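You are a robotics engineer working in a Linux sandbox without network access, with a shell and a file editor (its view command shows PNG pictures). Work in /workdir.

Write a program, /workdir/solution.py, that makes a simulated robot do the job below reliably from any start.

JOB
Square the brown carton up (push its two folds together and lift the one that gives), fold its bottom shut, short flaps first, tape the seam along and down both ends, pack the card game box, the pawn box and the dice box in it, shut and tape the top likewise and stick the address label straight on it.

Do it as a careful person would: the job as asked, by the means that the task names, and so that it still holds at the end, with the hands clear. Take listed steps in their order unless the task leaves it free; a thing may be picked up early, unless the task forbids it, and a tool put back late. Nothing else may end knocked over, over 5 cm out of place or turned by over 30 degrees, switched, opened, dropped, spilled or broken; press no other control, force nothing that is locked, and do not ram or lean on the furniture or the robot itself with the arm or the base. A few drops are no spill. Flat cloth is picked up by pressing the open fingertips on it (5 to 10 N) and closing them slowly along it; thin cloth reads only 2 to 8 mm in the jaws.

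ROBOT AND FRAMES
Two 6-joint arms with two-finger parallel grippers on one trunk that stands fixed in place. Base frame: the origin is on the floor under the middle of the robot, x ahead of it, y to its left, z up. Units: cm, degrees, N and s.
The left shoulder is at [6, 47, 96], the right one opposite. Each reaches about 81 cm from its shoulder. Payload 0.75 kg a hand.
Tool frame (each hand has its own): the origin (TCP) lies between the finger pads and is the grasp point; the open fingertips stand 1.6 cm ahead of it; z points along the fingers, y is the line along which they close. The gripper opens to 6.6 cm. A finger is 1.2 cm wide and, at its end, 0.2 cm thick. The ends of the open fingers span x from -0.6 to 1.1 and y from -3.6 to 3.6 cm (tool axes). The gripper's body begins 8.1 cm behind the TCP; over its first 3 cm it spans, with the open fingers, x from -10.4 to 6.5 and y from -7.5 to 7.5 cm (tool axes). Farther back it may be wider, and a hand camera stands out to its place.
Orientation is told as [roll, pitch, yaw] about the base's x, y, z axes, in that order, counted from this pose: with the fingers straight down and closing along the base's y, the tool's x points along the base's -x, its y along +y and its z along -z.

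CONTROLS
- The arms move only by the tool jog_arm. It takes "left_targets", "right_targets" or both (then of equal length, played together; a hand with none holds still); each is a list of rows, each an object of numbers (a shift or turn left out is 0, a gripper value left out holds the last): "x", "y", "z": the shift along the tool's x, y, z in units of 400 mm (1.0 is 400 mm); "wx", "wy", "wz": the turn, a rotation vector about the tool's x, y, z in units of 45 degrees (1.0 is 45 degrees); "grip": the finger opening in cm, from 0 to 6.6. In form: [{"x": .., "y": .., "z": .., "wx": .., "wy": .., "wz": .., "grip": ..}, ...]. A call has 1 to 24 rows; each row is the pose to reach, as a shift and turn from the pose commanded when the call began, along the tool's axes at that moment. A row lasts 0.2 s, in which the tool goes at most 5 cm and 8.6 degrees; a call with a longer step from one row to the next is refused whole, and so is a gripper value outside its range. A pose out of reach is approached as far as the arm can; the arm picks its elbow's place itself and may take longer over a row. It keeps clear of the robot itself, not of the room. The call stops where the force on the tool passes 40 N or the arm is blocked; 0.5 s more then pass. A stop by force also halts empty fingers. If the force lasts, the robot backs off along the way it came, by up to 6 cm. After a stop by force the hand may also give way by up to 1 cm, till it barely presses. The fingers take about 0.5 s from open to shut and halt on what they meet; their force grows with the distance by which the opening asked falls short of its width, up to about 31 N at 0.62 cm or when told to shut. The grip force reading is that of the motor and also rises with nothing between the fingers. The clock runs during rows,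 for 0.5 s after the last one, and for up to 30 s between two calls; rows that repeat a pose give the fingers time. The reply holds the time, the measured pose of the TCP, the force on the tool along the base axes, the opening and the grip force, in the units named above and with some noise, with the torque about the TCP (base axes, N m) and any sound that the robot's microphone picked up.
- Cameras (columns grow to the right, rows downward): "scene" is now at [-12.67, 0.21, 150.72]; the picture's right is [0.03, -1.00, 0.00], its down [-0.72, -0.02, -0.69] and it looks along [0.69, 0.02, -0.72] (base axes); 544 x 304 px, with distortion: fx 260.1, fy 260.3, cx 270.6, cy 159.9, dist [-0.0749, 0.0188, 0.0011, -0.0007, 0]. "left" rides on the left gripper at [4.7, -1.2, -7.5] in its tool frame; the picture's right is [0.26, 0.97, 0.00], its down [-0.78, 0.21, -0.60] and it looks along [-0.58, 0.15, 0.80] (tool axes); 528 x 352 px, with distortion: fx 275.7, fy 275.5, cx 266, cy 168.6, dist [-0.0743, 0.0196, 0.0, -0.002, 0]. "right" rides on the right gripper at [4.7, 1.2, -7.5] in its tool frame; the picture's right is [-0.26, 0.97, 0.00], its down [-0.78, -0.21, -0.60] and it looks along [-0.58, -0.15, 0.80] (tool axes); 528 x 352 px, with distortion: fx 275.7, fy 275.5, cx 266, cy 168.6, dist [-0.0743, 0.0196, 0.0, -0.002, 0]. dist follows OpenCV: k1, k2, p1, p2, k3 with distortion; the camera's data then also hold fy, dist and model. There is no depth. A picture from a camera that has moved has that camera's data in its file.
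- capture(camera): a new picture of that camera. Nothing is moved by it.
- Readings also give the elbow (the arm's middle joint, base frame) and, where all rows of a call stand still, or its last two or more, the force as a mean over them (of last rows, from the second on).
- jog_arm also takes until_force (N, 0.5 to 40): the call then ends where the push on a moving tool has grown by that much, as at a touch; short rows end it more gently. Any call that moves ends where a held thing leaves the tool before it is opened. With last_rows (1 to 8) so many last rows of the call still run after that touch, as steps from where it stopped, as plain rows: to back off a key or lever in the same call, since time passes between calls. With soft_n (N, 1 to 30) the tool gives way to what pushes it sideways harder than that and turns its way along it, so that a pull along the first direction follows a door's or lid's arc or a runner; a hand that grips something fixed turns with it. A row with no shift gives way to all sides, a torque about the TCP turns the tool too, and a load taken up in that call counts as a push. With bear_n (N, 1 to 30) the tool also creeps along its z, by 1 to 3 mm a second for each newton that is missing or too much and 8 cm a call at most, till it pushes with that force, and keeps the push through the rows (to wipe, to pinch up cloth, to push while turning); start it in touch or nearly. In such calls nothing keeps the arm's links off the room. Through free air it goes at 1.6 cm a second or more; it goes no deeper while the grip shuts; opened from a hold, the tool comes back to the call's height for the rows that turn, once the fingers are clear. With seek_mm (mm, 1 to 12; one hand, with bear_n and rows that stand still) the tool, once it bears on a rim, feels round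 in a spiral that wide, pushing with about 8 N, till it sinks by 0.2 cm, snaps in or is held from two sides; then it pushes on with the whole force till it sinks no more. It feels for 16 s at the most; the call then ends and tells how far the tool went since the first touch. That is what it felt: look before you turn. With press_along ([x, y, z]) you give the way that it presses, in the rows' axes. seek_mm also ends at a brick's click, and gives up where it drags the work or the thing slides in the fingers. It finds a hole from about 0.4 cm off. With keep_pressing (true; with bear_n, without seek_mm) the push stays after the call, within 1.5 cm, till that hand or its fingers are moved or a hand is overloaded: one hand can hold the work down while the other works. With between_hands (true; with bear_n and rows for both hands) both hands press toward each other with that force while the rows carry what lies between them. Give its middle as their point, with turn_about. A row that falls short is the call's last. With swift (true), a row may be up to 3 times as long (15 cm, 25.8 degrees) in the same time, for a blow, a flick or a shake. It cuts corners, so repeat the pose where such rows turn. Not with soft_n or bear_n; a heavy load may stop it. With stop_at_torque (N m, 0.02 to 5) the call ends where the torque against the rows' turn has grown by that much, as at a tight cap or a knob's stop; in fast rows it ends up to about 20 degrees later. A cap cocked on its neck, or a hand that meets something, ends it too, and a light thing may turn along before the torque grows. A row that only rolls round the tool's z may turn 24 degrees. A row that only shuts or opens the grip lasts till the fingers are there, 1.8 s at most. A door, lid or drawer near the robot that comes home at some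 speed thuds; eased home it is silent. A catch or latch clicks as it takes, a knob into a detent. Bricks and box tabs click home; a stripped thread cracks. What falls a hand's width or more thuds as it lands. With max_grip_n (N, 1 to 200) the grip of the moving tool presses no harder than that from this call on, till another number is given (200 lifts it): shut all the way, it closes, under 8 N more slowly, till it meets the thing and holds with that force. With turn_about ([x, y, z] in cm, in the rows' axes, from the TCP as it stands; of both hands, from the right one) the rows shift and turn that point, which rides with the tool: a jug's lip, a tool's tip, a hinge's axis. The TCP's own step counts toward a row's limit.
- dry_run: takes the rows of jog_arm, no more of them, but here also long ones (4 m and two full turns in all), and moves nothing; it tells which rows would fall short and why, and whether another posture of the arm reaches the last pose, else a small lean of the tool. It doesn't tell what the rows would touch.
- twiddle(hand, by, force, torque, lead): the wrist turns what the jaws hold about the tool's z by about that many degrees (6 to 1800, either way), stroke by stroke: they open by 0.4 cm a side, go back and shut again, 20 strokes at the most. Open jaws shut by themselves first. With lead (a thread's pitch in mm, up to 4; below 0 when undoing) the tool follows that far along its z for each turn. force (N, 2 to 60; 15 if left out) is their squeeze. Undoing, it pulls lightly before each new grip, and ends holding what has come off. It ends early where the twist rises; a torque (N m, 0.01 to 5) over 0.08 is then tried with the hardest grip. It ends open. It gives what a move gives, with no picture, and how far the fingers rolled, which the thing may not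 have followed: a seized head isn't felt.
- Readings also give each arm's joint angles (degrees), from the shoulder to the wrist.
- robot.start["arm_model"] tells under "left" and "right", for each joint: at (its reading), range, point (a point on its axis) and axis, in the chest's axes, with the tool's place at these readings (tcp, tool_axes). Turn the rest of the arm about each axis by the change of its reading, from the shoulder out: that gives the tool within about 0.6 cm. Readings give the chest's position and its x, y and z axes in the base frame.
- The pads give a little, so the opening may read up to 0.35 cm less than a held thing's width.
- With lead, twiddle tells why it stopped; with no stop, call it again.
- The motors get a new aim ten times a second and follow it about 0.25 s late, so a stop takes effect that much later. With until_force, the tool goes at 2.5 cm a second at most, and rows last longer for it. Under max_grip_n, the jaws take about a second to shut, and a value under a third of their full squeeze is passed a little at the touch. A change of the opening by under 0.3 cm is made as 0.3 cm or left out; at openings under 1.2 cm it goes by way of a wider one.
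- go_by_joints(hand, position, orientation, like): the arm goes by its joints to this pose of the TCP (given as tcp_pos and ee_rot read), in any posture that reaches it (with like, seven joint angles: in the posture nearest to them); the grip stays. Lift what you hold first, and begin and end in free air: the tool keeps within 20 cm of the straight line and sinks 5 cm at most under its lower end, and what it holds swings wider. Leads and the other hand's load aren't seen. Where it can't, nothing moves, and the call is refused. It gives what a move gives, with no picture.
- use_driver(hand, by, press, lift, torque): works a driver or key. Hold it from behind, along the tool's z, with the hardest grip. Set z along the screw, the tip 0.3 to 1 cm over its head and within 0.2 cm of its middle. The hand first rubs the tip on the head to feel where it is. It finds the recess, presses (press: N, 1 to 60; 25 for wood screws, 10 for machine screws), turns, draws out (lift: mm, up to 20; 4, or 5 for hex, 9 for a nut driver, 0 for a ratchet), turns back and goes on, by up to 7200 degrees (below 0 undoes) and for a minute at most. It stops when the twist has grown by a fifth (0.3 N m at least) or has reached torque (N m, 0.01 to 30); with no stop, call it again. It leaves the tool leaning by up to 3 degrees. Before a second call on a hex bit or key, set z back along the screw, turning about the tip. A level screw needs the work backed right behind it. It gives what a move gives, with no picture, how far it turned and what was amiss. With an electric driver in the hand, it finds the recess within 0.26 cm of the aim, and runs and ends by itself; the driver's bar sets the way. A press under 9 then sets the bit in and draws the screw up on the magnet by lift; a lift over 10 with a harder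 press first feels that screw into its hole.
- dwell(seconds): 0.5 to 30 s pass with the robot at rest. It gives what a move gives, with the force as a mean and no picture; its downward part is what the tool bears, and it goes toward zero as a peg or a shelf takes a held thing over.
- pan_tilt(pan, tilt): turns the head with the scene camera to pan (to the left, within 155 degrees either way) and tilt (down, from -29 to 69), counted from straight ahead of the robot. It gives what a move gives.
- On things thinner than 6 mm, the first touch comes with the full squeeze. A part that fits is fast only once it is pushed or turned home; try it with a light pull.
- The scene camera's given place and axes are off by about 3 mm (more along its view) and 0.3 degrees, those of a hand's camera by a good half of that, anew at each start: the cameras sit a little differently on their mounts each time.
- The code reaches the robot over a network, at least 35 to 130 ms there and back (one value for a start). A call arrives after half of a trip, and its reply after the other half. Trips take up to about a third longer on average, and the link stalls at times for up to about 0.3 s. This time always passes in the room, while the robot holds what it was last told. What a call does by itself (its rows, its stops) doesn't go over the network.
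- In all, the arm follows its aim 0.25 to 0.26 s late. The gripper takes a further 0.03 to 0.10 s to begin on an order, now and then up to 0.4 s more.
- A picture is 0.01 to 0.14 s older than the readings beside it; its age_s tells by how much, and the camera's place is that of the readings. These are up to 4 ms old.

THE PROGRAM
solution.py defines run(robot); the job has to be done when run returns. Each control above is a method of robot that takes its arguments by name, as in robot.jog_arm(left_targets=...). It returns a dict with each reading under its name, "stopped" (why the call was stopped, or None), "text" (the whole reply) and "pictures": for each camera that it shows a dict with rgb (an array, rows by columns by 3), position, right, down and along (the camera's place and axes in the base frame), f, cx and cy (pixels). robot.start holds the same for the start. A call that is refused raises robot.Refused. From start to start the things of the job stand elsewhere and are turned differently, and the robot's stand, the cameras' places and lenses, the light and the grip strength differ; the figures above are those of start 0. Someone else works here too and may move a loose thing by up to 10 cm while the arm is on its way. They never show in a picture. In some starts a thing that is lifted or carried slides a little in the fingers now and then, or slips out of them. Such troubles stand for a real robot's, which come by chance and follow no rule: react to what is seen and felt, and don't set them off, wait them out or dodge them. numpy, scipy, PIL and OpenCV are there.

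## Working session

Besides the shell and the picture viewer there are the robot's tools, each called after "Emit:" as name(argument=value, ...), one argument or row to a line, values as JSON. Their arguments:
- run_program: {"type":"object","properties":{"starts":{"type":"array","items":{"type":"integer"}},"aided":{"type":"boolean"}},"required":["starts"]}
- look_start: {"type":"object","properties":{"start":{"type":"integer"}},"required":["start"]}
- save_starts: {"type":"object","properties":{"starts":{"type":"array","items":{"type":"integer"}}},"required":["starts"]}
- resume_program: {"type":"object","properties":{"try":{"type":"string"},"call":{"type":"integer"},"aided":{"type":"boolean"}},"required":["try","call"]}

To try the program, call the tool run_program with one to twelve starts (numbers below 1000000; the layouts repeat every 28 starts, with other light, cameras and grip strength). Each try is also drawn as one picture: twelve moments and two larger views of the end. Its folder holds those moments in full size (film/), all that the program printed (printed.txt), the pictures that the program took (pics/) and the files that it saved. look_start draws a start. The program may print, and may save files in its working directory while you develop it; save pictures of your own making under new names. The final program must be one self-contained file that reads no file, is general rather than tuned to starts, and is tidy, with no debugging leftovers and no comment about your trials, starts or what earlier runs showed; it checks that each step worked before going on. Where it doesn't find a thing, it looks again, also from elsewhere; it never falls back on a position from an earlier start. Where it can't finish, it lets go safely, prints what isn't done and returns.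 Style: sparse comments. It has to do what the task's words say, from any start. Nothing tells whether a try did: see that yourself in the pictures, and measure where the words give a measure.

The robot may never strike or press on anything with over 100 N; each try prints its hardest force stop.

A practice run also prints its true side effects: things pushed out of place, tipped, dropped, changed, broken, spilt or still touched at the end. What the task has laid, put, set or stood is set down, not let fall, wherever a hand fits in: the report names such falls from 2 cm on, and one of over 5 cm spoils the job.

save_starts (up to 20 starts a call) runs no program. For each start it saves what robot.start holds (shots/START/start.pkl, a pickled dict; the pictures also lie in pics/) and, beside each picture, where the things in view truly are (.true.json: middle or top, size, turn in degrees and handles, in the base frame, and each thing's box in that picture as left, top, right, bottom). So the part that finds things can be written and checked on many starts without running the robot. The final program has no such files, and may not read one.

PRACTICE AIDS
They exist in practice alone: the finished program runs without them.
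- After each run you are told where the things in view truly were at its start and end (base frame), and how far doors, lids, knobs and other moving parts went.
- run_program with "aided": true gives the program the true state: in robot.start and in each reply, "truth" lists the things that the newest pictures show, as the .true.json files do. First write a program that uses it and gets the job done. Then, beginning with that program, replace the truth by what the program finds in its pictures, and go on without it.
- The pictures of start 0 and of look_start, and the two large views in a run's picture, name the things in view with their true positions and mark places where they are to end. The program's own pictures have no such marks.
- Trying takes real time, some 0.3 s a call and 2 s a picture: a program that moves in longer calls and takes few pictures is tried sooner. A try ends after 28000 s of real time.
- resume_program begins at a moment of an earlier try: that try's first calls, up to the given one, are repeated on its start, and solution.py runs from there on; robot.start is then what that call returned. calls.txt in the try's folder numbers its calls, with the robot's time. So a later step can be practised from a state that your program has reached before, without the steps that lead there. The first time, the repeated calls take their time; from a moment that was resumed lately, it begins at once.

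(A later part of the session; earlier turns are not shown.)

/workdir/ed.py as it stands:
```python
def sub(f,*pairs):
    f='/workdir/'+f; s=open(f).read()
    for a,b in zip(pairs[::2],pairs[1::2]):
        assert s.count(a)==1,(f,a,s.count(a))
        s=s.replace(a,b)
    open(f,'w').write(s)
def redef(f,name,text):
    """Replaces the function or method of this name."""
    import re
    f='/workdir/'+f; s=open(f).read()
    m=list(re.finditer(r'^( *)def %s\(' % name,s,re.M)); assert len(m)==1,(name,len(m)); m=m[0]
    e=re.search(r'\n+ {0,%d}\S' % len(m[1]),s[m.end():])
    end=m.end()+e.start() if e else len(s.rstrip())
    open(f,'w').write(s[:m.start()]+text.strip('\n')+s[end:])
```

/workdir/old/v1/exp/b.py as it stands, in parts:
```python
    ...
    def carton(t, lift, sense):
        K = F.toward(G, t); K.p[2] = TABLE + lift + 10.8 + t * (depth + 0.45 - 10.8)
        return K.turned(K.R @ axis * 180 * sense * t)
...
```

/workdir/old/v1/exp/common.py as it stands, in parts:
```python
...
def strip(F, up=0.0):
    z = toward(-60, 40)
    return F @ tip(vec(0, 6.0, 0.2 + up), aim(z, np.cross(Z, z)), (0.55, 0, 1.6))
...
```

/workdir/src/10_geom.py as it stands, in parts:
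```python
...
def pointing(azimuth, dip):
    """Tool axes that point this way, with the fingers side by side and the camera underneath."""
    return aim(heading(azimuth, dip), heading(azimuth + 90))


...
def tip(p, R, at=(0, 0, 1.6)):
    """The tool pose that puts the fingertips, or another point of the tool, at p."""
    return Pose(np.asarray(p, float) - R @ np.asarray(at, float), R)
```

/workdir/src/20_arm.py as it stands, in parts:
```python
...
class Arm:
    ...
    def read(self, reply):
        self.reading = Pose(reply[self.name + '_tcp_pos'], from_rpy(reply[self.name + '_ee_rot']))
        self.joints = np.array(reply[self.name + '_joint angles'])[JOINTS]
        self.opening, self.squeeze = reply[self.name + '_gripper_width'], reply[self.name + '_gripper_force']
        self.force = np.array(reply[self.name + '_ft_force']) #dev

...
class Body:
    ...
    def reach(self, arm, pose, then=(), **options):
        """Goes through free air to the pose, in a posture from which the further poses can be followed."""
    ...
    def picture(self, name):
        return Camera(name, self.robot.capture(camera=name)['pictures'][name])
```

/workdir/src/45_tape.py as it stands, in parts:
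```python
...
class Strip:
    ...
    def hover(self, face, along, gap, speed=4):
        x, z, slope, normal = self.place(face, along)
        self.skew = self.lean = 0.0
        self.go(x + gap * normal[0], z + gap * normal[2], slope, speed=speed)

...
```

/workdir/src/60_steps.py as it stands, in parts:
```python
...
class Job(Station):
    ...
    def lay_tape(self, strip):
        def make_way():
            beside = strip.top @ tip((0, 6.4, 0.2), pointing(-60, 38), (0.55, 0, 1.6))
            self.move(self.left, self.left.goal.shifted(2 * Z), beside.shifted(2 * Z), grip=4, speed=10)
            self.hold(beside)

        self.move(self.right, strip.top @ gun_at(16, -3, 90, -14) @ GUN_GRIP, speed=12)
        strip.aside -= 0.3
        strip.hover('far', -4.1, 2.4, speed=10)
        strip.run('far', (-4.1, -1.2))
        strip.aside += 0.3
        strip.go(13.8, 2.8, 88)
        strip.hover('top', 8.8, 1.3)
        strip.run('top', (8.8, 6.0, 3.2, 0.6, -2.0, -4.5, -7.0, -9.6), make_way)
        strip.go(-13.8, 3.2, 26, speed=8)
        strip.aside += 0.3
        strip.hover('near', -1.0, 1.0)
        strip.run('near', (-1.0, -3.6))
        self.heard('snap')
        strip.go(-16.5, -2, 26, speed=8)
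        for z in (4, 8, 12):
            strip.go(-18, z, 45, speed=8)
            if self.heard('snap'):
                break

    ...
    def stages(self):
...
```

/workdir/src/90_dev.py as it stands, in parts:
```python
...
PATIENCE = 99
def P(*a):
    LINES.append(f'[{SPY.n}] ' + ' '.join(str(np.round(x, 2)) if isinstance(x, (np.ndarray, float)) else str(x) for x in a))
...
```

```bash
cd /workdir && cat src/90_dev.py | sed -n 1,188p; cat exp/full.py; cat final; cat mk
```

```text
import pickle, os, sys, time
np.set_printoptions(linewidth=200, suppress=True, precision=2)


class Spy:
    """Dev only: counts calls, logs replies and snapshots the job before each call."""
    def __init__(s, robot, n=0):
        s.r, s.n, s.job, s.snaps, s.log, s.start, s.Refused, s.truth, s.pics = robot, n, None, {}, [], robot.start, robot.Refused, {}, {}
        s.note(robot.start); s.cases = []
    def note(s, r):
        s.fresh = {t['name']: t for t in r.get('truth', [])}; s.truth.update(s.fresh)
    def snap(s):
        if s.job is not None:
            d = {k: v for k, v in s.job.__dict__.items() if k not in ('robot', 'arms', 'planned') and k != 'seen' and not isinstance(v, Camera)}
            s.snaps[s.n] = pickle.dumps(pack(d))
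    def __getattr__(s, name):
        def call(**kw):
            s.snap(); r = getattr(s.r, name)(**kw); s.n += 1; s.note(r)
            e = {k: v for k, v in r.items() if k not in ('pictures', 'text', 'truth')}
            e.update(n=s.n, call=name, kw={k: v for k, v in kw.items() if 'targets' not in k}, truth=dict(s.fresh), fn=[f.name for f in __import__('traceback').extract_stack()[-6:-1]])
            if r.get('stopped'): P('STOPPED', name, r['stopped'])
            for line in r.get('text', '').split('\n')[:0 if r.get('heard') == 'rip' else 99]:
                if 'sound' in line or 'heard' in line: P('SOUND', line)
            for c, p in r.get('pictures', {}).items(): s.pics[s.n] = (c, p)
            s.log.append(e); s.last = r
            return r
        return call


def pack(o):
    if isinstance(o, dict): return {k: pack(v) for k, v in o.items()}
    if type(o) in (list, tuple): return type(o)(pack(v) for v in o)
    if type(o).__name__ in CLASSES: return {'__class__': type(o).__name__, **pack(o.__dict__)}
    return o
def unpack(o):
    if isinstance(o, dict) and '__class__' in o:
        c = globals()[o['__class__']]; x = c.__new__(c); x.__dict__.update({k: unpack(v) for k, v in o.items() if k != '__class__'}); return x
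    if isinstance(o, dict): return {k: unpack(v) for k, v in o.items()}
    if type(o) in (list, tuple): return type(o)(unpack(v) for v in o)
    return o
CLASSES = [k for k, v in list(globals().items()) if isinstance(v, type) and v.__module__ == __name__]
LINES = []
HELP = False
PATIENCE = 99
def P(*a):
    LINES.append(f'[{SPY.n}] ' + ' '.join(str(np.round(x, 2)) if isinstance(x, (np.ndarray, float)) else str(x) for x in a))
def print(*a): P('PRINT', *a)
def T(*names):
    for k, t in SPY.truth.items():
        if any(n in k for n in names): P('  T' if k in SPY.fresh else '  t(old)', k.replace('brown carton', 'bc'), *[f'{a}={t[a]}' for a in ('centre', 'yaw', 'tilt', 'now', 'axis') if a in t])
def ANG():
    f = {k[13:]: t['now'] for k, t in SPY.fresh.items() if 'now' in t}
    w = [v if 'back' not in k else 180 - v for k, v in f.items() if 'wall' in k]
    P('  wall', round(w[0], 1) if w else None, *[e + ' ' + ' '.join(f"{s[0]}={f[f'{s} {e} flap']:.0f}" for s in ('left', 'right', 'front', 'back') if f'{s} {e} flap' in f) for e in ('bottom', 'top')])
def Q(*arms):
    for a in arms: P(a.name, 'q', a.joints)
def S(*arms):
    for a in arms: P(a.name[0], 'tip', np.round(a.pose @ (1.6 * Z), 1), 'miss', np.round(a.pose.minus(a.goal), 1), 'F', a.force, 'w', a.opening)


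def run(robot):
    global SPY, RESUME
    if RESUME and ' ' in RESUME[0]:
        def gap_(c):
            r, n = c.split(':'); e = [e for e in pickle.load(open(f'/workdir/runs/{r}/dev.pkl', 'rb'))['log'] if e['n'] <= int(n) and 'clock' in e][-1]
            return abs(e['clock'] - robot.start['clock'])
        c = min(RESUME[0].split(), key=gap_).split(':'); RESUME = (c[0], int(c[1]))
    t0 = time.time()
    SPY = Spy(robot, RESUME[1] if RESUME else 0)
    if RESUME:
        old = pickle.load(open(f'/workdir/runs/{RESUME[0]}/dev.pkl', 'rb'))
        job = Job.__new__(Job); job.__dict__.update(unpack(pickle.loads(old['snaps'][RESUME[1]]))); job.robot = SPY; job.__dict__.setdefault('sounds', '')
        for a in (job.left, job.right):
            for k, v in dict(cargo=np.zeros((0, 3)), adrift=False, held=None, trail=[], squeeze=0).items(): a.__dict__.setdefault(k, v)
        job.arms = (job.left, job.right); job.__dict__.setdefault('maybe', ())
        if 'backdrop' in old: job.backdrop = unpack(old['backdrop'])
        SPY.snaps = {k: v for k, v in old['snaps'].items() if k <= RESUME[1]}
        for e in old['log']:
            if e['n'] <= RESUME[1]:
                SPY.truth.update(e['truth']); SPY.log.append(e)
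                if sum('brown carton ' in k for k in e['truth']) > 5: SPY.seen = e['truth']
    else:
        job = Job(SPY)
    SPY.job = job
    try:
        experiment(job)
    except Exception:
        import traceback; P(traceback.format_exc())
    SPY.snap()
    pickle.dump(dict(snaps=SPY.snaps, log=SPY.log, pics=SPY.pics, cases=SPY.cases, backdrop=pack(getattr(job, 'backdrop', None))), open('dev.pkl', 'wb'))
    P('real time', time.time() - t0)
    open('log.txt', 'w').write('\n'.join(LINES) + '\n')


SIDES = ('left', 'right', 'back', 'front')
def true_carton(job, like=None, fresh=None):
    f = {k[13:]: t for k, t in (fresh or SPY.fresh).items() if k.startswith('brown carton ') and 'now' in t}
    old = {k[13:]: t for k, t in SPY.truth.items() if k.startswith('brown carton ') and 'now' in t}
    w = [t['now'] if 'back' not in k else 180 - t['now'] for k, t in [*f.items(), *old.items()] if 'wall' in k]
    c = Carton(Pose(), w[0]); a, b = [], []
    if 'brown carton' in (fresh or SPY.fresh): f['front wall'] = dict((fresh or SPY.fresh)['brown carton'])
    for k, t in f.items():
        side = SIDES.index(k.split()[0])
        if 'wall' in k: m, _, _, n = c.wall(side); a.append(m + 0.2 * n); b.append(t['centre'])
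        else:
            h, d, _ = c.flap(side, t['now'], 1 if 'top' in k else -1); a += [h, h + 4 * d]; b += [t['pivot'], t['centre']]
    a, b = np.array(a), np.array(b)
    assert len(a) > 3
    R = Rotation.align_vectors(b - b.mean(0), a - a.mean(0))[0].as_matrix()
    w_ = W(job) @ Pose(b.mean(0) - R @ a.mean(0), R); p, R = w_.p, w_.R
    sx, sz = max(itertools.product((1, -1), (1, -1)), key=lambda s: np.trace(like.pose.R.T @ R @ np.diag([s[0], s[0] * s[1], 3 * s[1]])))
    names = SIDES[:2][::sx] + SIDES[2:][::sx * sz]
    flaps = [{**old, **f}.get(f"{n} {'top' if sz > 0 else 'bottom'} flap", {}).get('now', np.nan) for n in names]
    return Carton(Pose(p, R @ np.diag([sx, sx * sz, sz])), w[0] if sz > 0 else 180 - w[0], np.where(np.isnan(flaps), like.flaps, flaps), like.sealed)
def true_offset(job):
    t = SPY.truth['packing board']['centre']
    return np.r_[job.board.p[:2] - t[:2], 0]
def W(job):
    t = SPY.truth['packing board']
    return job.board @ flat_pose(*t['centre'][:2], job.board.yaw + wrap(t['yaw'] + 90 - job.board.yaw, 180)).inv()
def CS(c): return f'{np.round(c.pose.p, 1)} yaw {c.pose.yaw:.1f} ' + (f'z {c.pose.R[:, 2]} ' if c.pose.R[2, 2] < 0.9997 else '') + f'th {c.angle:.1f} {np.round(c.flaps)}'
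def TC(job, look=True):
    if look: job.picture('scene')
    if not SPY.fresh: return job.carton
    try: c = true_carton(job, job.carton); P('  C', CS(c)); return c
    except Exception: P('  C?')
def true_box(job, name):
    t = SPY.truth[name]; return W(job) @ flat_pose(*t['centre'][:2], t['yaw'] + 90)
def true_gun(job):
    t = next((t for k, t in SPY.truth.items() if 'tape gun' in k), None)
    K = W(job) @ flat_pose(*t['centre'][:2], t['yaw'], 78.8) if t else job.board @ flat_pose(-0.5, -31.6, 10.4, 2.9)
    return K @ Pose((14.15, -5.1, 0))
def held_gun(j):
    t = next((t for k, t in SPY.fresh.items() if 'tape gun' in k), None)
    if not t: return None
    K = W(j).inv() @ j.right.pose @ GUN_GRIP.inv()
    def f(x):
        G = K.nudged(x)
        return np.r_[(G @ vec(-14.15, 5.1, 0) - t['centre']) / 0.03, (G @ vec(-23.4, 3.35, 0) - t['handles'][0]) / 0.04, (np.degrees(np.arccos(G.R[2, 2])) - t['tilt']) / 0.3, wrap(G.yaw - t['yaw']) / (0.3 + 0.05 / np.hypot(*G.R[:2, 0])), x[:3] / 3]
    return W(j) @ K.nudged(least_squares(f, np.zeros(6)).x)
def GT(j):
    G = held_gun(j)
    if G: d = GUN_GRIP @ j.right.pose.inv() @ G; P('  G roller', np.round(d.p, 1), 'turn', np.round(turn_of(d.R)), j.right.opening)
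def true_pose(j, name):
    if name == 'tape gun': return true_gun(j)
    p = true_box(j, 'address label' if name == 'label' else name); return p
def TP(j, name, pose):
    full = next((k for k in SPY.truth if name in k and 'feeder' not in k), None)
    if not pose: return P('  see', name, f'NONE q{j.seen[0]:.2f}')
    if not full: return P('  see', name, pose.p[:2], round(pose.yaw), f'q{j.seen[0]:.2f}')
    d = pose.minus(true_pose(j, name)); P('  see', name, f'q{j.seen[0]:.2f} err', np.round(d[3:5], 1), round(wrap(d[2], 180)), '' if full in SPY.fresh else '(old)')
def TROUBLE(j):
    import traceback; P('   at', *[f.name for f in traceback.extract_tb(sys.exc_info()[2])][1:]); j.picture('scene'); SPY.troubles = SPY.__dict__.get('troubles', 0) + 1
    if SPY.troubles > PATIENCE: raise RuntimeError('enough')
def TS(j, c, like, sides):
    SPY.cases.append((SPY.n, pack(like), sides))
    try:
        t = true_carton(j, like); d = (c or like).pose.minus(t.pose); e = f'err {np.round(d[3:5], 1)} {d[2]:.1f} th{(c or like).angle - t.angle:+.0f} {np.round((c or like).flaps - t.flaps)}'
    except Exception: e = ''
    P('  see', c and CS(c), f'q{j.seen[0]:.2f}', e)
    if e and HELP and (not c or np.abs(d[3:5]).max() > 1 or abs(d[2]) > 4 or np.abs(c.flaps - t.flaps).max() > 20): P('  TRUTH USED', CS(t)); return t
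    return c
def draw(seen, size=330, evidence=False):
    q, sight, shape = seen; cam = sight.camera
    if not shape: return cv2.resize(cam.image.astype(np.uint8), (size, size))
    uv = cam.project(shape[0]); c = (uv.max((0, 1)) + uv.min((0, 1))) / 2; k = size / (np.ptp(uv, axis=(0, 1)).max() * 1.25 + 10)
    im = cam.image
    if evidence: im = im * 0.4 + (cv2.resize(sight.evidence, im.shape[1::-1])[..., None] + 1) * 75
    im = cv2.warpAffine(im, np.c_[np.eye(2) * k, size / 2 - k * c], (size, size), flags=cv2.INTER_CUBIC).clip(0, 255).astype(np.uint8)
    for f, w in zip(*shape):
        for i in range(4):
            pts = np.linspace(f[i], f[(i + 1) % 4], 14)
            for p in cam.project(pts)[in_view(cam.pose.p, pts, shape[0]) & (w[i] > 0)]: cv2.circle(im, tuple(np.round((p - c) * k + size / 2).astype(int).tolist()), 1, (0, 255, 255), -1)
    cv2.putText(im, f'{q:.2f}', (3, 14), 0, 0.5, (255, 255, 0), 1); return im
def sheet(tiles, cols=5, name='/workdir/tmp/m.png'):
    tiles = tiles + [0 * tiles[0]] * (-len(tiles) % cols)
    cv2.imwrite(name, np.vstack([np.hstack(tiles[i:i + cols]) for i in range(0, len(tiles), cols)])[..., ::-1])
ROLL = []
def TR(s, push):
    G = held_gun(s.body)
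    if push.any() or SPY.last.get('heard'):
        p = s.top.inv() @ G.p if G else s.roller(); ROLL.append(f"({p[0]:.1f},{p[1]:.1f},{p[2]:.1f}){SPY.last.get('heard', '')[:1].upper()}")
def DROP(j, name): pass
def INSIDE(j):
    floor = flat_pose(*j.carton.pose.p[:2], j.carton.pose.yaw)
    P('  boxes', *[f"{n[0]} {np.round(floor.inv() @ W(j) @ SPY.fresh[n]['centre'], 1)} {wrap(SPY.fresh[n]['yaw'] + 90 - floor.yaw, 180):.0f}/{SPY.fresh[n]['tilt']}" for n in BOXES if n in SPY.fresh and n not in j.things])
HELP = False; PATIENCE = 8
def experiment(j):
    for name, stage in j.stages().items(): stage()
    P('ALL DONE')
#!/bin/bash
# builds the self-contained solution
cd /workdir; cat src/[1-8]*.py | grep -v '#dev$' > solution.py; python3 -m py_compile solution.py; wc -l solution.py; cp solution.py old/final_$(date +%d_%H%M).py
#!/bin/bash
# mk exp.py [run call]
cd /workdir; { cat src/[1-9]*.py; if [ -n "$2" ]; then echo "RESUME = ('$2', $3)"; else echo "RESUME = None"; fi; cat exp/common.py $1; } > solution.py; python3 -m py_compile solution.py
[ -n "$2" ] && [ -z "$NODRY" ] && python3 dry.py
true
```

```bash
cd /workdir && python3 - <<'E'
exec(open('ed.py').read())
sub('src/60_steps.py', "        strip.aside += 0.3\n        strip.hover('near'", "        strip.aside += 0.5\n        strip.hover('near'")
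E
sed -n 400,682p src/60_steps.py
```

```text
    def flip(self):
        """Turns the carton over between both hands, whose open fingers straddle two opposite edges."""
        was, depth = self.carton, 2.3
        if was.sealed:
            return
        corner = was.wall(NEAR_END)[0] + was.wall(LEFT_SIDE)[0] + heading(-45) * (3.3 - CARD * 2 ** 0.5)
        axis, (x, y), low = unit(-corner), self.spot(30, -16).p[:2], TABLE + HIGH / 2 + CARD + depth
        start = was.pose.shifted(-depth * Z)
        stages = [(0, start), (0, start.shifted(3 * Z))]
        stages += [(t, flat_pose(x, y, -40 - 8 * t, TABLE + 21 - 3 * t)) for t in np.linspace(0, 1, 13)]
        stages += [(1, flat_pose(x, y, -48, low + up)) for up in (2, 0)]

        def hand(arm, stage, off=0.0, up=0.0):
            t, frame = stage
            dip = 20 * cosd(180 * t) - 17 if arm is self.left else 33 * cosd(180 * t) + 3
            inward = heading(-45) * arm.side
            touch = arm.side * corner - inward * (off + 0.55 * abs(sind(dip)))
            frame = frame.turned(frame.R @ axis * 180 * t).shifted(up * Z)
            return frame @ tip(touch, aim(inward * cosd(dip) - Z * sind(dip), heading(45)))

        def carry(stages, force=7.0, off=0.0, up=0.0, speed=8):
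            self.drive({arm: [hand(arm, stage, off, up) for stage in stages] for arm in self.arms}, speed, spin=25,
                       push={arm: stages[-1][1].R @ axis * force * arm.side for arm in self.arms})

        for arm in (self.right, self.left):
            self.reach(arm, hand(arm, stages[0], 5, 5), [hand(arm, stage) for stage in stages], grip=6.6)
        self.watch_carton()
        carry(stages[:1], 0, off=3.5)
        carry(stages[:1], 0, off=0.5, speed=5)
        carry(stages[:1], speed=3)
        yaw = -48 + 2 * np.degrees(np.arctan2(axis[1], axis[0]))
        self.expect(Carton.standing(x, y, yaw, 180 - was.angle, sealed=True), was)
        for part in (stages[1:2], stages[2:6], stages[6:11], stages[11:-1]):
            carry(part)
            TC(self); P('closed in', self.closed_in(part[-1][1].R @ axis)) #dev
            if self.closed_in(part[-1][1].R @ axis) > 2.5:
                raise Failed('the carton slipped from between the hands')
        carry(stages[-1:], speed=4)
        carry(stages[-1:], 0)
        carry(stages[-1:], 0, off=4, speed=6)
        carry(stages[-1:], 0, off=6, up=5)
        if not self.see_carton().sealed:
            raise Failed('the carton has not been turned over')

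    def box_grips(self, arm, name, pose, tilts=(15,), rolls=(0,), offsets=(0,)):
        """The ways, in the box's frame, in which this hand can take it there, with their cost; the best first."""
        width, height = BOXES[name][1:]
        grips, opening = [], arm.opening
        arm.opening = min(width + 1.8, 6.6)
        for way, tilt, roll, offset in itertools.product((0, 180), tilts, rolls, offsets):
            low = max(0.3 + 0.55 * sind(tilt) + arm.opening / 2 * abs(sind(roll)), height - 2.1)
            grip = tip((offset + (height / 2 - low) * sind(tilt), 0, low), pointing(0, 90 - tilt)).turned(X * roll)
            grip = grip.turned(Z * way, np.zeros(3))
            track, cost = arm.best_track([(pose @ grip).shifted(8 * Z), pose @ grip])
            room = -1 if track is None else self.room(arm, track, ('table', name)).min()
            if room > 0.1 and arm.stretch(pose @ grip) < MOST_STRETCH - 0.3:
                grips.append((cost / 10 + tilt / 20 + abs(roll) / 4 + abs(offset) + 3 / min(room, 3), arm, grip))
        arm.opening = opening
        return sorted(grips, key=lambda choice: choice[0])

    def pick(self, arm, name, grip):
        width, pose = BOXES[name][1], self.things[name].pose
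        self.lookout(arm, pose.p + 2 * Z, (pose @ grip).R, [(pose @ grip).shifted(8 * Z), pose @ grip])
        pose = self.confirm(arm, name)
        self.move(arm, (pose @ grip).shifted(8 * Z), (pose @ grip).shifted(3.5 * Z), speed=10, grip=min(width + 1.8, 6.6))
        self.settle(arm, within=0.12)
        self.confirm(arm, name, close=True)
        self.move(arm, pose @ grip, speed=5)
        self.seize(arm, name, width - 0.6, width + 0.6, 10)
        arm.cargo, arm.load = Block(grip.inv(), *BOUNDS[name][1:]).points(), (0.08, np.zeros(3))
        del self.things[name]
        self.move(arm, arm.goal.shifted(8 * Z), speed=10)

    def put(self, arm, name, pose):
        self.move(arm, pose.shifted(1.5 * Z), speed=7)
        self.move(arm, pose, speed=3)
        S(arm) #dev
        self.release(arm, min(BOXES[name][1] + 1.4, 6.6))

    def relay_place(self, name, arm, grip):
        """A free place on the board where this hand can put the box for the right one to take."""
        kept, places = self.things.pop(name), []
        for x, y, yaw in itertools.product(range(28, 50, 3), range(-9, 13, 3), (25, 55, 85, -95, -125, -155)):
            pose = flat_pose(x, y, yaw)
            outline = Block(pose, *BOUNDS[name][1:]).points(3)
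            room = min(block.distance(outline).min() for key, block in self.things.items() if key != 'table')
            if room > 2 and (np.abs(self.board.inv() @ outline)[:, :2] < MAT).all() and np.hypot(x - 6, y + 47) < 65:
                places.append((np.hypot(x - 35, y - 2) - 2 * min(room, 5), pose))
        self.things[name], best = kept, (np.inf, None)
        for _, pose in sorted(places, key=lambda place: place[0]):
            cost = self.effort(arm, [(pose @ grip).shifted(8 * Z), pose @ grip], name)
            grips = self.box_grips(self.right, name, pose) if cost < 40 else []
            if grips and cost / 10 + grips[0][0] < best[0]:
                best = (cost / 10 + grips[0][0], pose)
            if best[0] < 5:
                break
        return best[1]

    def relay(self, name):
        """Brings the box to where the right hand, which alone reaches into the carton, can take it well."""
        grips = [choice for arm in self.arms for choice in self.box_grips(
            arm, name, self.things[name].pose, (0, 15, 30, 42), (0, -9, 9, -17, 17), (0, -1.8, 1.8))]
        for _, arm, grip in sorted(grips, key=lambda choice: choice[0])[:6]:
            place = self.relay_place(name, arm, grip)
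            if place:
                break
        else:
            raise Failed(f'the {name} cannot be brought within reach')
        P(name, 'relay', arm.name, place.p, place.yaw, to_rpy(grip.R), grip.p) #dev
        self.park(*(other for other in self.arms if other is not arm))
        self.pick(arm, name, grip)
        self.reach(arm, (place @ grip).shifted(8 * Z), [place @ grip])
        self.put(arm, name, place @ grip)
        self.move(arm, arm.goal.shifted(8 * Z), speed=8)
        self.note(name, place)
        self.park(self.left)

    def way_in(self, seated, roll):
        """Poses down to a rolled one in the carton. The gripper's rail barely fits, so one end goes in after the other."""
        floor, side = flat_pose(*self.carton.pose.p[:2], self.carton.pose.yaw), np.sign(roll)
        stops = [(z, 12 * side, aside * side) for z, aside in ((23, 0), (15.5, 0.7), (12.3, 0.7), (11, -0.6), (9, -0.6))]
        return [floor @ seated.turned(X * roll, seated @ (-9 * Z)).shifted(vec(0, aside, z - seated.p[2]))
                for z, roll, aside in (*stops, (seated.p[2], roll, 0))]

    def put_in(self, name):
        arm, (level, roll) = self.right, STOWAGE[name]
        self.swivel(self.spot(-90, -26))
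        camera = next(self.views(self.arms))
        for other in BOXES:
            if other in self.things:
                self.find(other, camera=camera)
        grips = self.box_grips(arm, name, self.things[name].pose)
        if not grips or grips[0][0] > 6:
            self.relay(name)
            grips = self.box_grips(arm, name, self.things[name].pose)
        if not grips:
            raise Failed(f'the right hand cannot take the {name}')
        self.pick(arm, name, grips[0][2])
        poses = arm.easiest(self.way_in(Pose(level * Z, turn(Z * yaw)) @ grips[0][2], roll) for yaw in (0, 180))
        self.enter(poses)
        DROP(self, name) #dev
        self.put(arm, name, poses[-1])
        self.move(arm, poses[-2], poses[0], speed=8)
        inside = self.shows_inside(name)
        self.see_carton()
        if not inside and self.locate(self.picture('scene'), name):
            raise Failed(f'the {name} is not in the carton')

    def enter(self, poses, **options):
        arm = self.right
        self.reach(arm, poses[0], poses[1:], **options)
        self.watch_carton(slack=0.9)
        self.move(arm, poses[1], speed=8)
        self.settle(arm, within=0.12)
        self.move(arm, *poses[2:5], speed=4)
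        S(arm) #dev

    def push_aside(self):
        """Pushes the first box against a long wall with the shut fingers."""
        def sweep(yaw):
            def down(z, roll):
                return self.way_in(tip((0, 0, z), pointing(yaw, 75)), roll)
            return [*down(3.5, -20), down(0.8, -20)[-1], down(1.4, 1)[-1], down(1.25, 10)[-1], down(3.5, -3)[-1]]

        poses = self.right.easiest(map(sweep, (0, 180)))
        self.enter(poses, grip=0)
        self.move(self.right, *poses[5:], speed=3.5)
        S(self.right) #dev
        self.move(self.right, poses[4], poses[0], speed=8)
        self.grip(self.right, 6.6)
        self.see_carton()

    def pack(self, name):
        """The boxes go side by side and the dice on the pawns, low enough for the short flaps to swing past them."""
        if name in self.things or not self.fallen_in(name):
            self.put_in(name)
        if name == 'card game box':
            self.push_aside()

    def peel_label(self):
        arm = self.left
        self.find('label')
        label = self.things['label'].pose
        self.reach(arm, label @ pinch(-13, 8) @ Pose(5 * X), [label @ pinch(-4.4, 0)], grip=6.6)
        label = self.confirm(arm, 'label')
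        self.move(arm, label @ pinch(-7.5, 0.2), speed=6, grip=3)
        self.settle(arm, within=0.12)
        self.move(arm, label @ pinch(-4.4, 0.2), speed=4)
        self.seize(arm, 'label', -1, 0.6)
        self.move(arm, *(label @ pose for pose in PEEL), speed=3)
        LT(self) #dev
        if self.locate(self.picture('scene'), 'label', label):
            raise Failed('the label is still on its feeder')
        P('feeder', self.seen[0]) #dev
        del self.things['label']
        arm.cargo = np.array([(x, 2.5, 11.5) for x in (-3.8, 3.8)])

    def dab(self, x, opening):
        """Presses on the label with both fingertips; wiping would drag the carton along."""
        arm, touch = self.right, self.carton.rim @ LABEL_PLACE @ tip((x, 0, 0), pointing(0, 90))
        self.move(arm, arm.goal.shifted(0.8 * Z), touch.shifted(0.8 * Z), speed=6, grip=opening)
        self.move(arm, touch, speed=3, push={arm: -6 * Z})

    def lay_label(self):
        """Lays the label on a flap from its far end on; the right hand holds it there while the left lets go."""
        left, right = self.arms
        place = self.see_carton(arms=[right]).rim @ LABEL_PLACE
        self.reach(left, place @ PEEL[-1], [place @ PEEL[0]])
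        self.move(left, place @ pinch(-2.2, 8.5), speed=6)
        self.settle(left, within=0.12)
        self.watch_carton(slack=1.6)
        LT(self) #dev
        self.move(left, *(place @ pose for pose in PEEL[-2::-1]), speed=4)
        left.empty()
        above, *ends = (place @ tip((x, 0, z), pointing(0, 90)) for x, z in ((3.5, 6), (5, 0), (-5, 0)))
        self.reach(right, above, ends, grip=4)
        self.dab(3.5, 4)
        self.grip(left, 1.5)
        self.move(left, place @ pinch(-8, 1.5), speed=3)
        self.move(left, place @ pinch(-15, 6), speed=8)
        self.park(left)
        self.move(right, above, speed=8)

    def label_on_carton(self):
        """The label's pose on the carton's top, if it is there."""
        rim = self.see_carton().rim
        label = self.locate(self.picture('scene'), 'label', rim @ LABEL_PLACE)
        TP(self, 'label', label) #dev
        return label and rim.inv() @ label

    def stick_label(self):
        if 'label' in self.things or not self.label_on_carton():
            self.peel_label()
            self.lay_label()
        above, *ends = (self.carton.rim @ LABEL_PLACE @ tip((x, 0, z), pointing(0, 90)) for x, z in ((3.5, 6), (5, 0), (-5, 0)))
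        self.reach(self.right, above, ends)
        for way, opening in ((-1, 2.0), (1, 5.6)):
            for x in np.linspace(-4.8, 4.8, 7):
                self.dab(way * x, opening)
        self.move(self.right, self.right.goal.shifted(6 * Z), speed=8)
        label = self.label_on_carton()
        TC(self, False); T('address') #dev
        if not label:
            raise Failed('the label is not on the carton')
        if abs(label.yaw) > 8:
            print(f'The label sits {abs(label.yaw):.0f} degrees askew.')

    def close_end(self):
        self.insist(self.fold_short_flaps, ENDS)
        for side in ENDS:
            self.insist(partial(self.crease, side))
        self.insist(self.seal, LONG_SIDES)
        self.insist(self.tidy_gun)

    def set_up(self):
        self.insist(partial(self.square_up, iter((12, 14, 16, 16))))
        self.insist(partial(self.stand_up, self.spot(-60)))

    def stages(self):
        return {'finding the things': self.survey,
                'squaring the carton up': self.set_up,
                'shutting and taping its bottom': self.close_end,
                'turning it over': partial(self.insist, self.flip),
                **{f'packing the {name}': partial(self.insist, partial(self.pack, name), tries=7) for name in BOXES},
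                'shutting and taping its top': self.close_end,
                'sticking the label on': partial(self.insist, self.stick_label)}


def run(robot):
    job = Job(robot)
    stages = job.stages()
    for name in list(stages):
        try:
            stages[name]()
        except (Failed, robot.Refused) as trouble:
            print(f'Stopped: {trouble}. Not done: {", ".join(stages)}.')
            with contextlib.suppress(Failed, robot.Refused):
                job.let_go()
                job.park(*job.arms)
            return
        del stages[name]
    print('The carton is packed, taped and labelled.')
```

```bash
cd /workdir && cat > exp/full.py <<'E'
HELP = False; PATIENCE = 8
def experiment(j):
    for name, stage in j.stages().items(): stage()
    P('ALL DONE')
    j.reach(j.right, j.carton.rim @ tip((17.5, 0, 3.5), pointing(180, 90)))
    j.picture('right')
E
grep -n "def pointing" -A6 src/10_geom.py; cat dryall; ./mk exp/full.py && ./dryall 19 12 7 1 2>&1 | grep -v "^1[0-9][0-9] right" | tail -40
```

```text
74:def pointing(azimuth, dip):
75-    """Tool axes that point this way, with the fingers side by side and the camera underneath."""
76-    return aim(heading(azimuth, dip), heading(azimuth + 90))
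77-
78-
79-class Pose:
80-    def __init__(self, p=(0, 0, 0), R=np.eye(3)):
#!/bin/bash
cd /workdir; export OMP_NUM_THREADS=1 OPENBLAS_NUM_THREADS=1
echo ${@:-$(seq 0 19)} | tr ' ' '\n' | xargs -P2 -I{} sh -c 'LAYOUT={} python3 dry.py > tmp/dry_{}.txt 2>&1'
for n in ${@:-$(seq 0 19)}; do echo "== $n $(grep -h "shift\|gun (\|steepest" tmp/dry$n/log.txt | cut -d" " -f2- | tr "\n" " ")"; grep -v "^left\|^right\|^ok\|gun tape\|gun hover\|gun press\|make_way\|^  \|^Trace\|^ time" tmp/dry_$n.txt | sed 's/ work / /; s/NEAR //' | cut -c1-110; grep -A99 Trace tmp/dry_$n.txt | grep -o "in [a-z_]*$" | tr '\n' ' '; done
== 19 shift 16.49 lean (0, 0) gun (4, 0) gun (4, 0) gun (4, 0) gun (4, 0) 
415 arms 2.4 finger finger fold_long_flaps hold move
== 12 shift 15.21 lean (15, 0) gun (0, 3) gun (0, 3) gun (0, 3) gun (0, 3) 
409 arms 2.4 finger finger fold_long_flaps hold move
== 7 shift 11.83 lean (0, 0) gun (0, 0) gun (0, 0) gun (0, 0) gun (0, 0) 
406 arms 2.4 finger finger fold_long_flaps hold move
== 1 shift 6 lean (0, 20) gun (0, 0) gun (0, 0) gun (0, 0) gun (0, 0) 
394 arms 2.4 finger finger fold_long_flaps hold move
```

Emit:
run_program(
  starts=[19,12,7,1],
  aided=true,
)

```text
start 19: the program ran to its end; ended at 1004 s after 632 calls; force stops 0; side effects: none; picture: runs/074_start19/film.png
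truly, at the start (base frame, cm): brown carton middle [48.1, -0.5, 76.1], turned -91.0 degrees; card game box middle [37.9, 17.2, 77.0], turned -88.0 degrees; brown carton inside top [43.6, -0.4, 84.2], turned -91.0 degrees; pawn box middle [49.5, 28.3, 77.4], turned -63.0 degrees; dice box middle [35.3, 30.3, 76.9], turned 22.0 degrees; address label middle [59.6, 26.7, 83.4], turned -91.0 degrees; brown carton back bottom flap middle [38.6, -16.3, 77.0], turned to 0.0 degrees (shut 90.0, open 0.0); brown carton front bottom flap middle [38.9, -0.3, 76.1], turned to 0.0 degrees (shut 90.0, open 0.0); brown carton left bottom flap middle [39.4, 2.7, 76.7], turned to 0.0 degrees (shut 90.0, open 0.0); brown carton back wall middle [47.7, -16.5, 77.0], turned to 178.0 degrees (shut 90.0, open 0.0); packing board middle [49.9, -8.6, 75.4], turned -91.0 degrees; brown carton left wall middle [48.1, 2.5, 76.7], turned to 2.0 degrees (shut 90.0, open 0.0); label feeder middle [62.2, 26.7, 79.6], turned -91.0 degrees; brown carton back top flap middle [56.9, -16.7, 77.0], turned to 0.0 degrees (shut 90.0, open 0.0); brown carton front top flap middle [57.2, -0.7, 76.1], turned to 0.0 degrees (shut 90.0, open 0.0); brown carton left top flap middle [56.9, 2.3, 76.7], turned to 0.0 degrees (shut 90.0, open 0.0)
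truly, at the end (base frame, cm): brown carton middle [38.5, -20.5, 81.1], turned 149.0 degrees; address label middle [44.6, -10.8, 86.4], turned -121.0 degrees; brown carton left top flap middle [49.1, -17.2, 85.5], turned to 94.6 degrees (shut 90.0, open 0.0); brown carton left wall middle [52.5, -19.4, 81.1], turned to 92.0 degrees (shut 90.0, open 0.0); brown carton back top flap middle [45.3, -10.3, 86.2], turned to 90.4 degrees (shut 90.0, open 0.0); brown carton front top flap middle [40.6, -17.0, 86.2], turned to 90.3 degrees (shut 90.0, open 0.0); brown carton back wall middle [47.4, -6.8, 81.1], turned to 88.0 degrees (shut 90.0, open 0.0); blue tape gun middle [50.9, -39.9, 78.8], turned 5.0 degrees; packing board middle [49.9, -8.6, 75.4], turned -91.0 degrees; carton leaflet middle [80.6, -15.4, 88.3], turned -88.0 degrees; brown carton right top flap middle [36.8, -10.1, 85.4], turned to 95.8 degrees (shut 90.0, open 0.0); brown carton right wall middle [33.4, -7.9, 81.1], turned to 92.0 degrees (shut 90.0, open 0.0)
truly, parts that move: brown carton back bottom flap turns from 90 (shut) to 0 (open) degrees: 0 at the start, -2.7 to 90.4 on the way, 90 at the end; brown carton front bottom flap turns from 90 (shut) to 0 (open) degrees: 0 at the start, 0 to 90.4 on the way, 90 at the end; brown carton left bottom flap turns from 90 (shut) to 0 (open) degrees: 0 at the start, 0 to 157.1 on the way, 89.7 at the end; brown carton back wall turns from 90 (shut) to 0 (open) degrees: 178 at the start, 45 to 178 on the way, 88 at the end; brown carton left wall turns from 90 (shut) to 0 (open) degrees: 2 at the start, 2 to 135 on the way, 92 at the end; brown carton back top flap turns from 90 (shut) to 0 (open) degrees: 0 at the start, -1.9 to 90.4 on the way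, 90.4 at the end; brown carton front top flap turns from 90 (shut) to 0 (open) degrees: 0 at the start, -4.4 to 90.5 on the way, 90.3 at the end; brown carton left top flap turns from 90 (shut) to 0 (open) degrees: 0 at the start, 0 to 156 on the way, 94.6 at the end

start 12: the program ran to its end; ended at 989 s after 569 calls; force stops 0; side effects: none; picture: runs/074_start12/film.png
truly, at the start (base frame, cm): brown carton middle [49.2, -1.8, 76.1], turned -100.0 degrees; card game box middle [39.0, 18.5, 77.0], turned 134.0 degrees; brown carton inside top [44.8, -1.0, 84.2], turned -100.0 degrees; pawn box middle [62.6, 11.6, 77.4], turned 72.0 degrees; dice box middle [42.9, 33.7, 76.9], turned 110.0 degrees; address label middle [64.7, 23.4, 83.4], turned -100.0 degrees; label feeder middle [67.3, 23.0, 79.6], turned -100.0 degrees; brown carton left bottom flap middle [41.1, 2.7, 76.7], turned to 0.0 degrees (shut 90.0, open 0.0); brown carton front bottom flap middle [40.2, -0.2, 76.1], turned to 0.0 degrees (shut 90.0, open 0.0); brown carton back bottom flap middle [37.4, -16.0, 77.0], turned to 0.0 degrees (shut 90.0, open 0.0); brown carton left wall middle [49.7, 1.2, 76.7], turned to 2.0 degrees (shut 90.0, open 0.0); brown carton back wall middle [46.4, -17.6, 77.0], turned to 178.0 degrees (shut 90.0, open 0.0); brown carton left top flap middle [58.3, -0.3, 76.7], turned to 0.0 degrees (shut 90.0, open 0.0); packing board middle [49.8, -10.0, 75.4], turned -100.0 degrees; brown carton front top flap middle [58.2, -3.4, 76.1], turned to 0.0 degrees (shut 90.0, open 0.0); brown carton back top flap middle [55.4, -19.1, 77.0], turned to 0.0 degrees (shut 90.0, open 0.0)
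truly, at the end (base frame, cm): brown carton middle [38.1, -19.8, 81.1], turned 146.0 degrees; address label middle [44.8, -10.3, 86.4], turned -124.0 degrees; brown carton left top flap middle [49.0, -17.1, 85.4], turned to 95.3 degrees (shut 90.0, open 0.0); brown carton left wall middle [52.2, -19.5, 81.1], turned to 92.0 degrees (shut 90.0, open 0.0); brown carton back top flap middle [45.6, -10.0, 86.2], turned to 90.4 degrees (shut 90.0, open 0.0); brown carton front top flap middle [40.4, -16.4, 86.2], turned to 90.3 degrees (shut 90.0, open 0.0); brown carton back wall middle [47.9, -6.6, 81.1], turned to 88.0 degrees (shut 90.0, open 0.0); packing board middle [49.8, -10.0, 75.4], turned -100.0 degrees; carton leaflet middle [79.9, -24.5, 88.3], turned -99.0 degrees; blue tape gun middle [45.1, -41.6, 78.8], turned -4.0 degrees; brown carton right top flap middle [37.0, -9.3, 85.4], turned to 95.5 degrees (shut 90.0, open 0.0); brown carton right wall middle [33.8, -6.9, 81.1], turned to 92.0 degrees (shut 90.0, open 0.0)
truly, parts that move: brown carton left bottom flap turns from 90 (shut) to 0 (open) degrees: 0 at the start, 0 to 167.7 on the way, 89.8 at the end; brown carton front bottom flap turns from 90 (shut) to 0 (open) degrees: 0 at the start, 0 to 90.4 on the way, 90 at the end; brown carton back bottom flap turns from 90 (shut) to 0 (open) degrees: 0 at the start, -2.7 to 90.4 on the way, 90.1 at the end; brown carton left wall turns from 90 (shut) to 0 (open) degrees: 2 at the start, 2 to 135 on the way, 92 at the end; brown carton back wall turns from 90 (shut) to 0 (open) degrees: 178 at the start, 45 to 178 on the way, 88 at the end; brown carton left top flap turns from 90 (shut) to 0 (open) degrees: 0 at the start, 0 to 157 on the way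, 95.3 at the end; brown carton front top flap turns from 90 (shut) to 0 (open) degrees: 0 at the start, -4.6 to 90.5 on the way, 90.3 at the end; brown carton back top flap turns from 90 (shut) to 0 (open) degrees: 0 at the start, -1.5 to 90.4 on the way, 90.4 at the end

start 7: the program ran to its end; ended at 1011 s after 575 calls; force stops 0; side effects: none; picture: runs/074_start7/film.png
truly, at the start (base frame, cm): brown carton middle [45.6, -5.2, 76.1], turned -84.0 degrees; card game box middle [30.2, 16.4, 77.0], turned 118.0 degrees; brown carton inside top [41.1, -5.6, 84.2], turned -84.0 degrees; pawn box middle [55.9, 10.7, 77.4], turned -96.0 degrees; dice box middle [30.1, 27.5, 76.9], turned -127.0 degrees; address label middle [53.9, 23.3, 83.4], turned -84.0 degrees; brown carton left bottom flap middle [36.6, -3.0, 76.7], turned to 0.0 degrees (shut 90.0, open 0.0); brown carton front bottom flap middle [36.5, -6.0, 76.1], turned to 0.0 degrees (shut 90.0, open 0.0); brown carton left wall middle [45.3, -2.2, 76.7], turned to 2.0 degrees (shut 90.0, open 0.0); brown carton back bottom flap middle [38.0, -22.0, 77.0], turned to 0.0 degrees (shut 90.0, open 0.0); packing board middle [48.3, -12.9, 75.4], turned -84.0 degrees; label feeder middle [56.4, 23.5, 79.6], turned -84.0 degrees; brown carton back wall middle [47.1, -21.1, 77.0], turned to 178.0 degrees (shut 90.0, open 0.0); brown carton left top flap middle [54.0, -1.3, 76.7], turned to 0.0 degrees (shut 90.0, open 0.0); brown carton front top flap middle [54.7, -4.3, 76.1], turned to 0.0 degrees (shut 90.0, open 0.0); brown carton back top flap middle [56.2, -20.2, 77.0], turned to 0.0 degrees (shut 90.0, open 0.0)
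truly, at the end (base frame, cm): brown carton middle [38.4, -19.9, 81.1], turned 146.0 degrees; address label middle [45.0, -10.2, 86.4], turned -123.0 degrees; brown carton left top flap middle [49.2, -17.1, 85.5], turned to 94.1 degrees (shut 90.0, open 0.0); brown carton left wall middle [52.5, -19.5, 81.1], turned to 92.1 degrees (shut 90.0, open 0.0); brown carton back top flap middle [45.8, -10.0, 86.2], turned to 90.4 degrees (shut 90.0, open 0.0); brown carton front top flap middle [40.7, -16.5, 86.2], turned to 90.3 degrees (shut 90.0, open 0.0); packing board middle [48.3, -12.9, 75.4], turned -84.0 degrees; brown carton back wall middle [48.0, -6.7, 81.1], turned to 87.9 degrees (shut 90.0, open 0.0); carton leaflet middle [80.3, -16.6, 88.3], turned -81.0 degrees; blue tape gun middle [51.8, -44.4, 78.8], turned 18.0 degrees; brown carton right top flap middle [37.2, -9.4, 85.5], turned to 94.6 degrees (shut 90.0, open 0.0); brown carton right wall middle [34.0, -7.0, 81.1], turned to 92.1 degrees (shut 90.0, open 0.0)
truly, parts that move: brown carton left bottom flap turns from 90 (shut) to 0 (open) degrees: 0 at the start, 0 to 157.5 on the way, 89.8 at the end; brown carton front bottom flap turns from 90 (shut) to 0 (open) degrees: 0 at the start, 0 to 90.4 on the way, 90.1 at the end; brown carton left wall turns from 90 (shut) to 0 (open) degrees: 2 at the start, 2 to 135 on the way, 92.1 at the end; brown carton back bottom flap turns from 90 (shut) to 0 (open) degrees: 0 at the start, -2.4 to 90.4 on the way, 90.1 at the end; brown carton back wall turns from 90 (shut) to 0 (open) degrees: 178 at the start, 45 to 178 on the way, 87.9 at the end; brown carton left top flap turns from 90 (shut) to 0 (open) degrees: 0 at the start, 0 to 155.1 on the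 way, 94.1 at the end; brown carton front top flap turns from 90 (shut) to 0 (open) degrees: 0 at the start, -4.5 to 90.4 on the way, 90.3 at the end; brown carton back top flap turns from 90 (shut) to 0 (open) degrees: 0 at the start, -2.3 to 90.4 on the way, 90.4 at the end

start 1: the program ran to its end; ended at 908 s after 538 calls; force stops 0; side effects: none; picture: runs/074_start1/film.png
truly, at the start (base frame, cm): card game box middle [38.9, 5.6, 77.0], turned -77.0 degrees; brown carton inside top [44.1, -12.8, 84.2], turned -104.0 degrees; pawn box middle [52.5, 20.9, 77.4], turned 122.0 degrees; dice box middle [47.3, 14.3, 76.9], turned -101.0 degrees; address label middle [65.8, 10.1, 83.4], turned -104.0 degrees; brown carton left bottom flap middle [40.7, -8.8, 76.7], turned to 0.0 degrees (shut 90.0, open 0.0); brown carton back bottom flap middle [35.7, -27.1, 77.0], turned to 0.0 degrees (shut 90.0, open 0.0); brown carton front bottom flap middle [39.6, -11.6, 76.1], turned to 0.0 degrees (shut 90.0, open 0.0); brown carton left wall middle [49.2, -11.0, 76.7], turned to 2.0 degrees (shut 90.0, open 0.0); brown carton back wall middle [44.5, -29.4, 77.0], turned to 178.0 degrees (shut 90.0, open 0.0); packing board middle [48.4, -22.1, 75.4], turned -104.0 degrees; label feeder middle [68.4, 9.5, 79.6], turned -104.0 degrees; brown carton back top flap middle [53.4, -31.6, 77.0], turned to 0.0 degrees (shut 90.0, open 0.0); brown carton left top flap middle [57.7, -13.1, 76.7], turned to 0.0 degrees (shut 90.0, open 0.0); brown carton front top flap middle [57.3, -16.1, 76.1], turned to 0.0 degrees (shut 90.0, open 0.0)
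truly, at the end (base frame, cm): brown carton middle [38.6, -19.4, 81.1], turned 147.0 degrees; address label middle [44.9, -9.6, 86.4], turned -122.0 degrees; brown carton left top flap middle [49.4, -16.4, 85.4], turned to 95.9 degrees (shut 90.0, open 0.0); brown carton left wall middle [52.7, -18.7, 81.1], turned to 92.1 degrees (shut 90.0, open 0.0); brown carton back top flap middle [45.7, -9.4, 86.2], turned to 90.4 degrees (shut 90.0, open 0.0); packing board middle [48.4, -22.1, 75.4], turned -104.0 degrees; brown carton front top flap middle [40.8, -16.0, 86.2], turned to 90.3 degrees (shut 90.0, open 0.0); brown carton back wall middle [47.9, -6.0, 81.1], turned to 87.9 degrees (shut 90.0, open 0.0); brown carton right top flap middle [37.2, -9.0, 85.4], turned to 95.2 degrees (shut 90.0, open 0.0); carton leaflet middle [76.3, -38.8, 88.3], turned -106.0 degrees; brown carton right wall middle [33.9, -6.6, 81.1], turned to 92.1 degrees (shut 90.0, open 0.0); label feeder middle [68.4, 9.5, 79.6], turned -104.0 degrees; blue tape gun middle [40.9, -52.8, 78.8], turned -2.0 degrees; teaspoon middle [89.9, -6.8, 75.7], turned 86.0 degrees; mug middle [91.2, 6.1, 79.8], turned 75.0 degrees
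truly, parts that move: brown carton left bottom flap turns from 90 (shut) to 0 (open) degrees: 0 at the start, 0 to 158.2 on the way, 89.8 at the end; brown carton back bottom flap turns from 90 (shut) to 0 (open) degrees: 0 at the start, -2.3 to 90.4 on the way, 90 at the end; brown carton front bottom flap turns from 90 (shut) to 0 (open) degrees: 0 at the start, -1 to 90.4 on the way, 90 at the end; brown carton left wall turns from 90 (shut) to 0 (open) degrees: 2 at the start, 2 to 135 on the way, 92.1 at the end; brown carton back wall turns from 90 (shut) to 0 (open) degrees: 178 at the start, 45 to 178 on the way, 87.9 at the end; brown carton back top flap turns from 90 (shut) to 0 (open) degrees: 0 at the start, -1.3 to 90.5 on the way, 90.4 at the end; brown carton left top flap turns from 90 (shut) to 0 (open) degrees: 0 at the start, 0 to 158 on the way, 95.9 at the end; brown carton front top flap turns from 90 (shut) to 0 (open) degrees: 0 at the start, -4.1 to 90.4 on the way, 90.3 at the end
```

```bash
cd /workdir && ./lqq 074; for s in 19 12 7 1; do tail -3 runs/074_start$s/log.txt | cut -c1-200; done; cat pic
```

```text
runs/074_start1
[54] see [42.5 -13.8 89] yaw -57.5 th 100.9 [0 0 0 0] q0.95 err [-0.4 0.1] 3.3 th+2 [-0 0 0 0]
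[63] see [42 -13.6 89] yaw -57.1 th 91.6 [35 35 0 0] q0.86 err [-0.8 0.1] 3.5 th+4 [-2 -6 0 0]
[167] near f5.4 y0.5 (-12.4,0.7,-1.1) (-12.2,0.7,-1.2)R (-12.3,0.8,-4.2)R
[459] near f5.4 y0.5 (-12.4,0.1,-1.3) (-12.4,0.3,-1.4)R (-12.5,0.2,-4.4)R
[536] ALL DONE
lowest carton quality 0.72
runs/074_start12
[164] near f5.4 y0.5 (-12.6,0.7,-1.2) (-12.4,0.7,-1.7)R (-12.5,0.6,-5.1)R
[476] near f5.4 y0.5 (-12.8,0.8,-1.5) (-12.6,0.7,-1.9)R (-12.6,0.4,-5.0)R
[562] ALL DONE
lowest carton quality 0.71
runs/074_start19
[18] see pawn box q0.96 err [0.2 0] -5 
[121] gun (-4, 0)
[124] gun (-4, 0)
[133] PRINT the tape gun slipped out of the fingers; trying again
[133] at seal take_gun move drive play check_holds
[157] gun (-4, 0)
[205] near f5.4 y0.5 (-13.3,1.2,-1.7)R (-13.3,1.3,-1.7) (-13.2,1.4,-4.7)R
[534] SOUND heard: rip, snap, rip
[534] near f5.4 y-0.8 (-12.9,2.0,-1.1) (-12.9,2.0,-1.2) (-12.9,2.1,-1.8) (-12.8,1.2,-2.3)R (-12.7,1.3,-2.3) (-12.8,0.9,-5.2)R
[620] ALL DONE
lowest carton quality 0.67
runs/074_start7
[18] see tape gun q0.94 err [0.2 0.6] 0 
[63] see [42.3 -13.7 89] yaw -57.8 th 93.9 [35 35 0 0] q0.82 err [-0.4 -0.1] 3.3 th+3 [-5 1 -1 -0]
[84] see [42.2 -13.1 89] yaw -57.1 th 92.4 [94 63 0 0] q0.91 err [-0.2 -0.2] 2.6 th+2 [-2 -3 -1 -0]
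[165] near f5.4 y0.5 (-12.9,1.1,-1.2)R (-12.9,1.1,-1.6) (-12.8,1.3,-4.6)R
[482] near f5.4 y0.5 (-12.6,0.6,-1.2) (-12.6,0.5,-1.4)R (-12.6,0.2,-4.7)R
[567] ALL DONE
lowest carton quality 0.67
[620]   T address label centre=[44.6, -10.8, 86.4] yaw=-121.0 tilt=0
[620] ALL DONE
[622] real time 2240.8
[562]   T address label centre=[44.8, -10.3, 86.4] yaw=-124.0 tilt=0
[562] ALL DONE
[564] real time 2161.17
[567]   T address label centre=[45.0, -10.2, 86.4] yaw=-123.0 tilt=0
[567] ALL DONE
[569] real time 2198.86
[536]   T address label centre=[44.9, -9.6, 86.4] yaw=-122.0 tilt=0
[536] ALL DONE
[538] real time 2005.22
#!/usr/bin/env python3
"""pic cols scale run:call ..."""
import sys; sys.path.insert(0, '/workdir')
from lib import *
cols, k = int(sys.argv[1]), float(sys.argv[2]); tiles = []
for a in sys.argv[3:]:
    if ':' in a: run, a = a.split(':')
    pics = load(run)['pics']; n = min(pics, key=lambda m: abs(m - int(a) - 0.1)); c, p = pics[n]; im = np.zeros((352, 544, 3), np.uint8); r = np.asarray(p['rgb'], np.uint8); im[:r.shape[0], :r.shape[1]] = r
    im = cv2.resize(im, None, fx=k, fy=k, interpolation=cv2.INTER_CUBIC if k > 1 else cv2.INTER_AREA); cv2.putText(im, f'{run} {n} {c}', (3, 14), 0, 0.5, (255, 255, 0), 1); tiles.append(im)
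sheet(tiles, cols)
```

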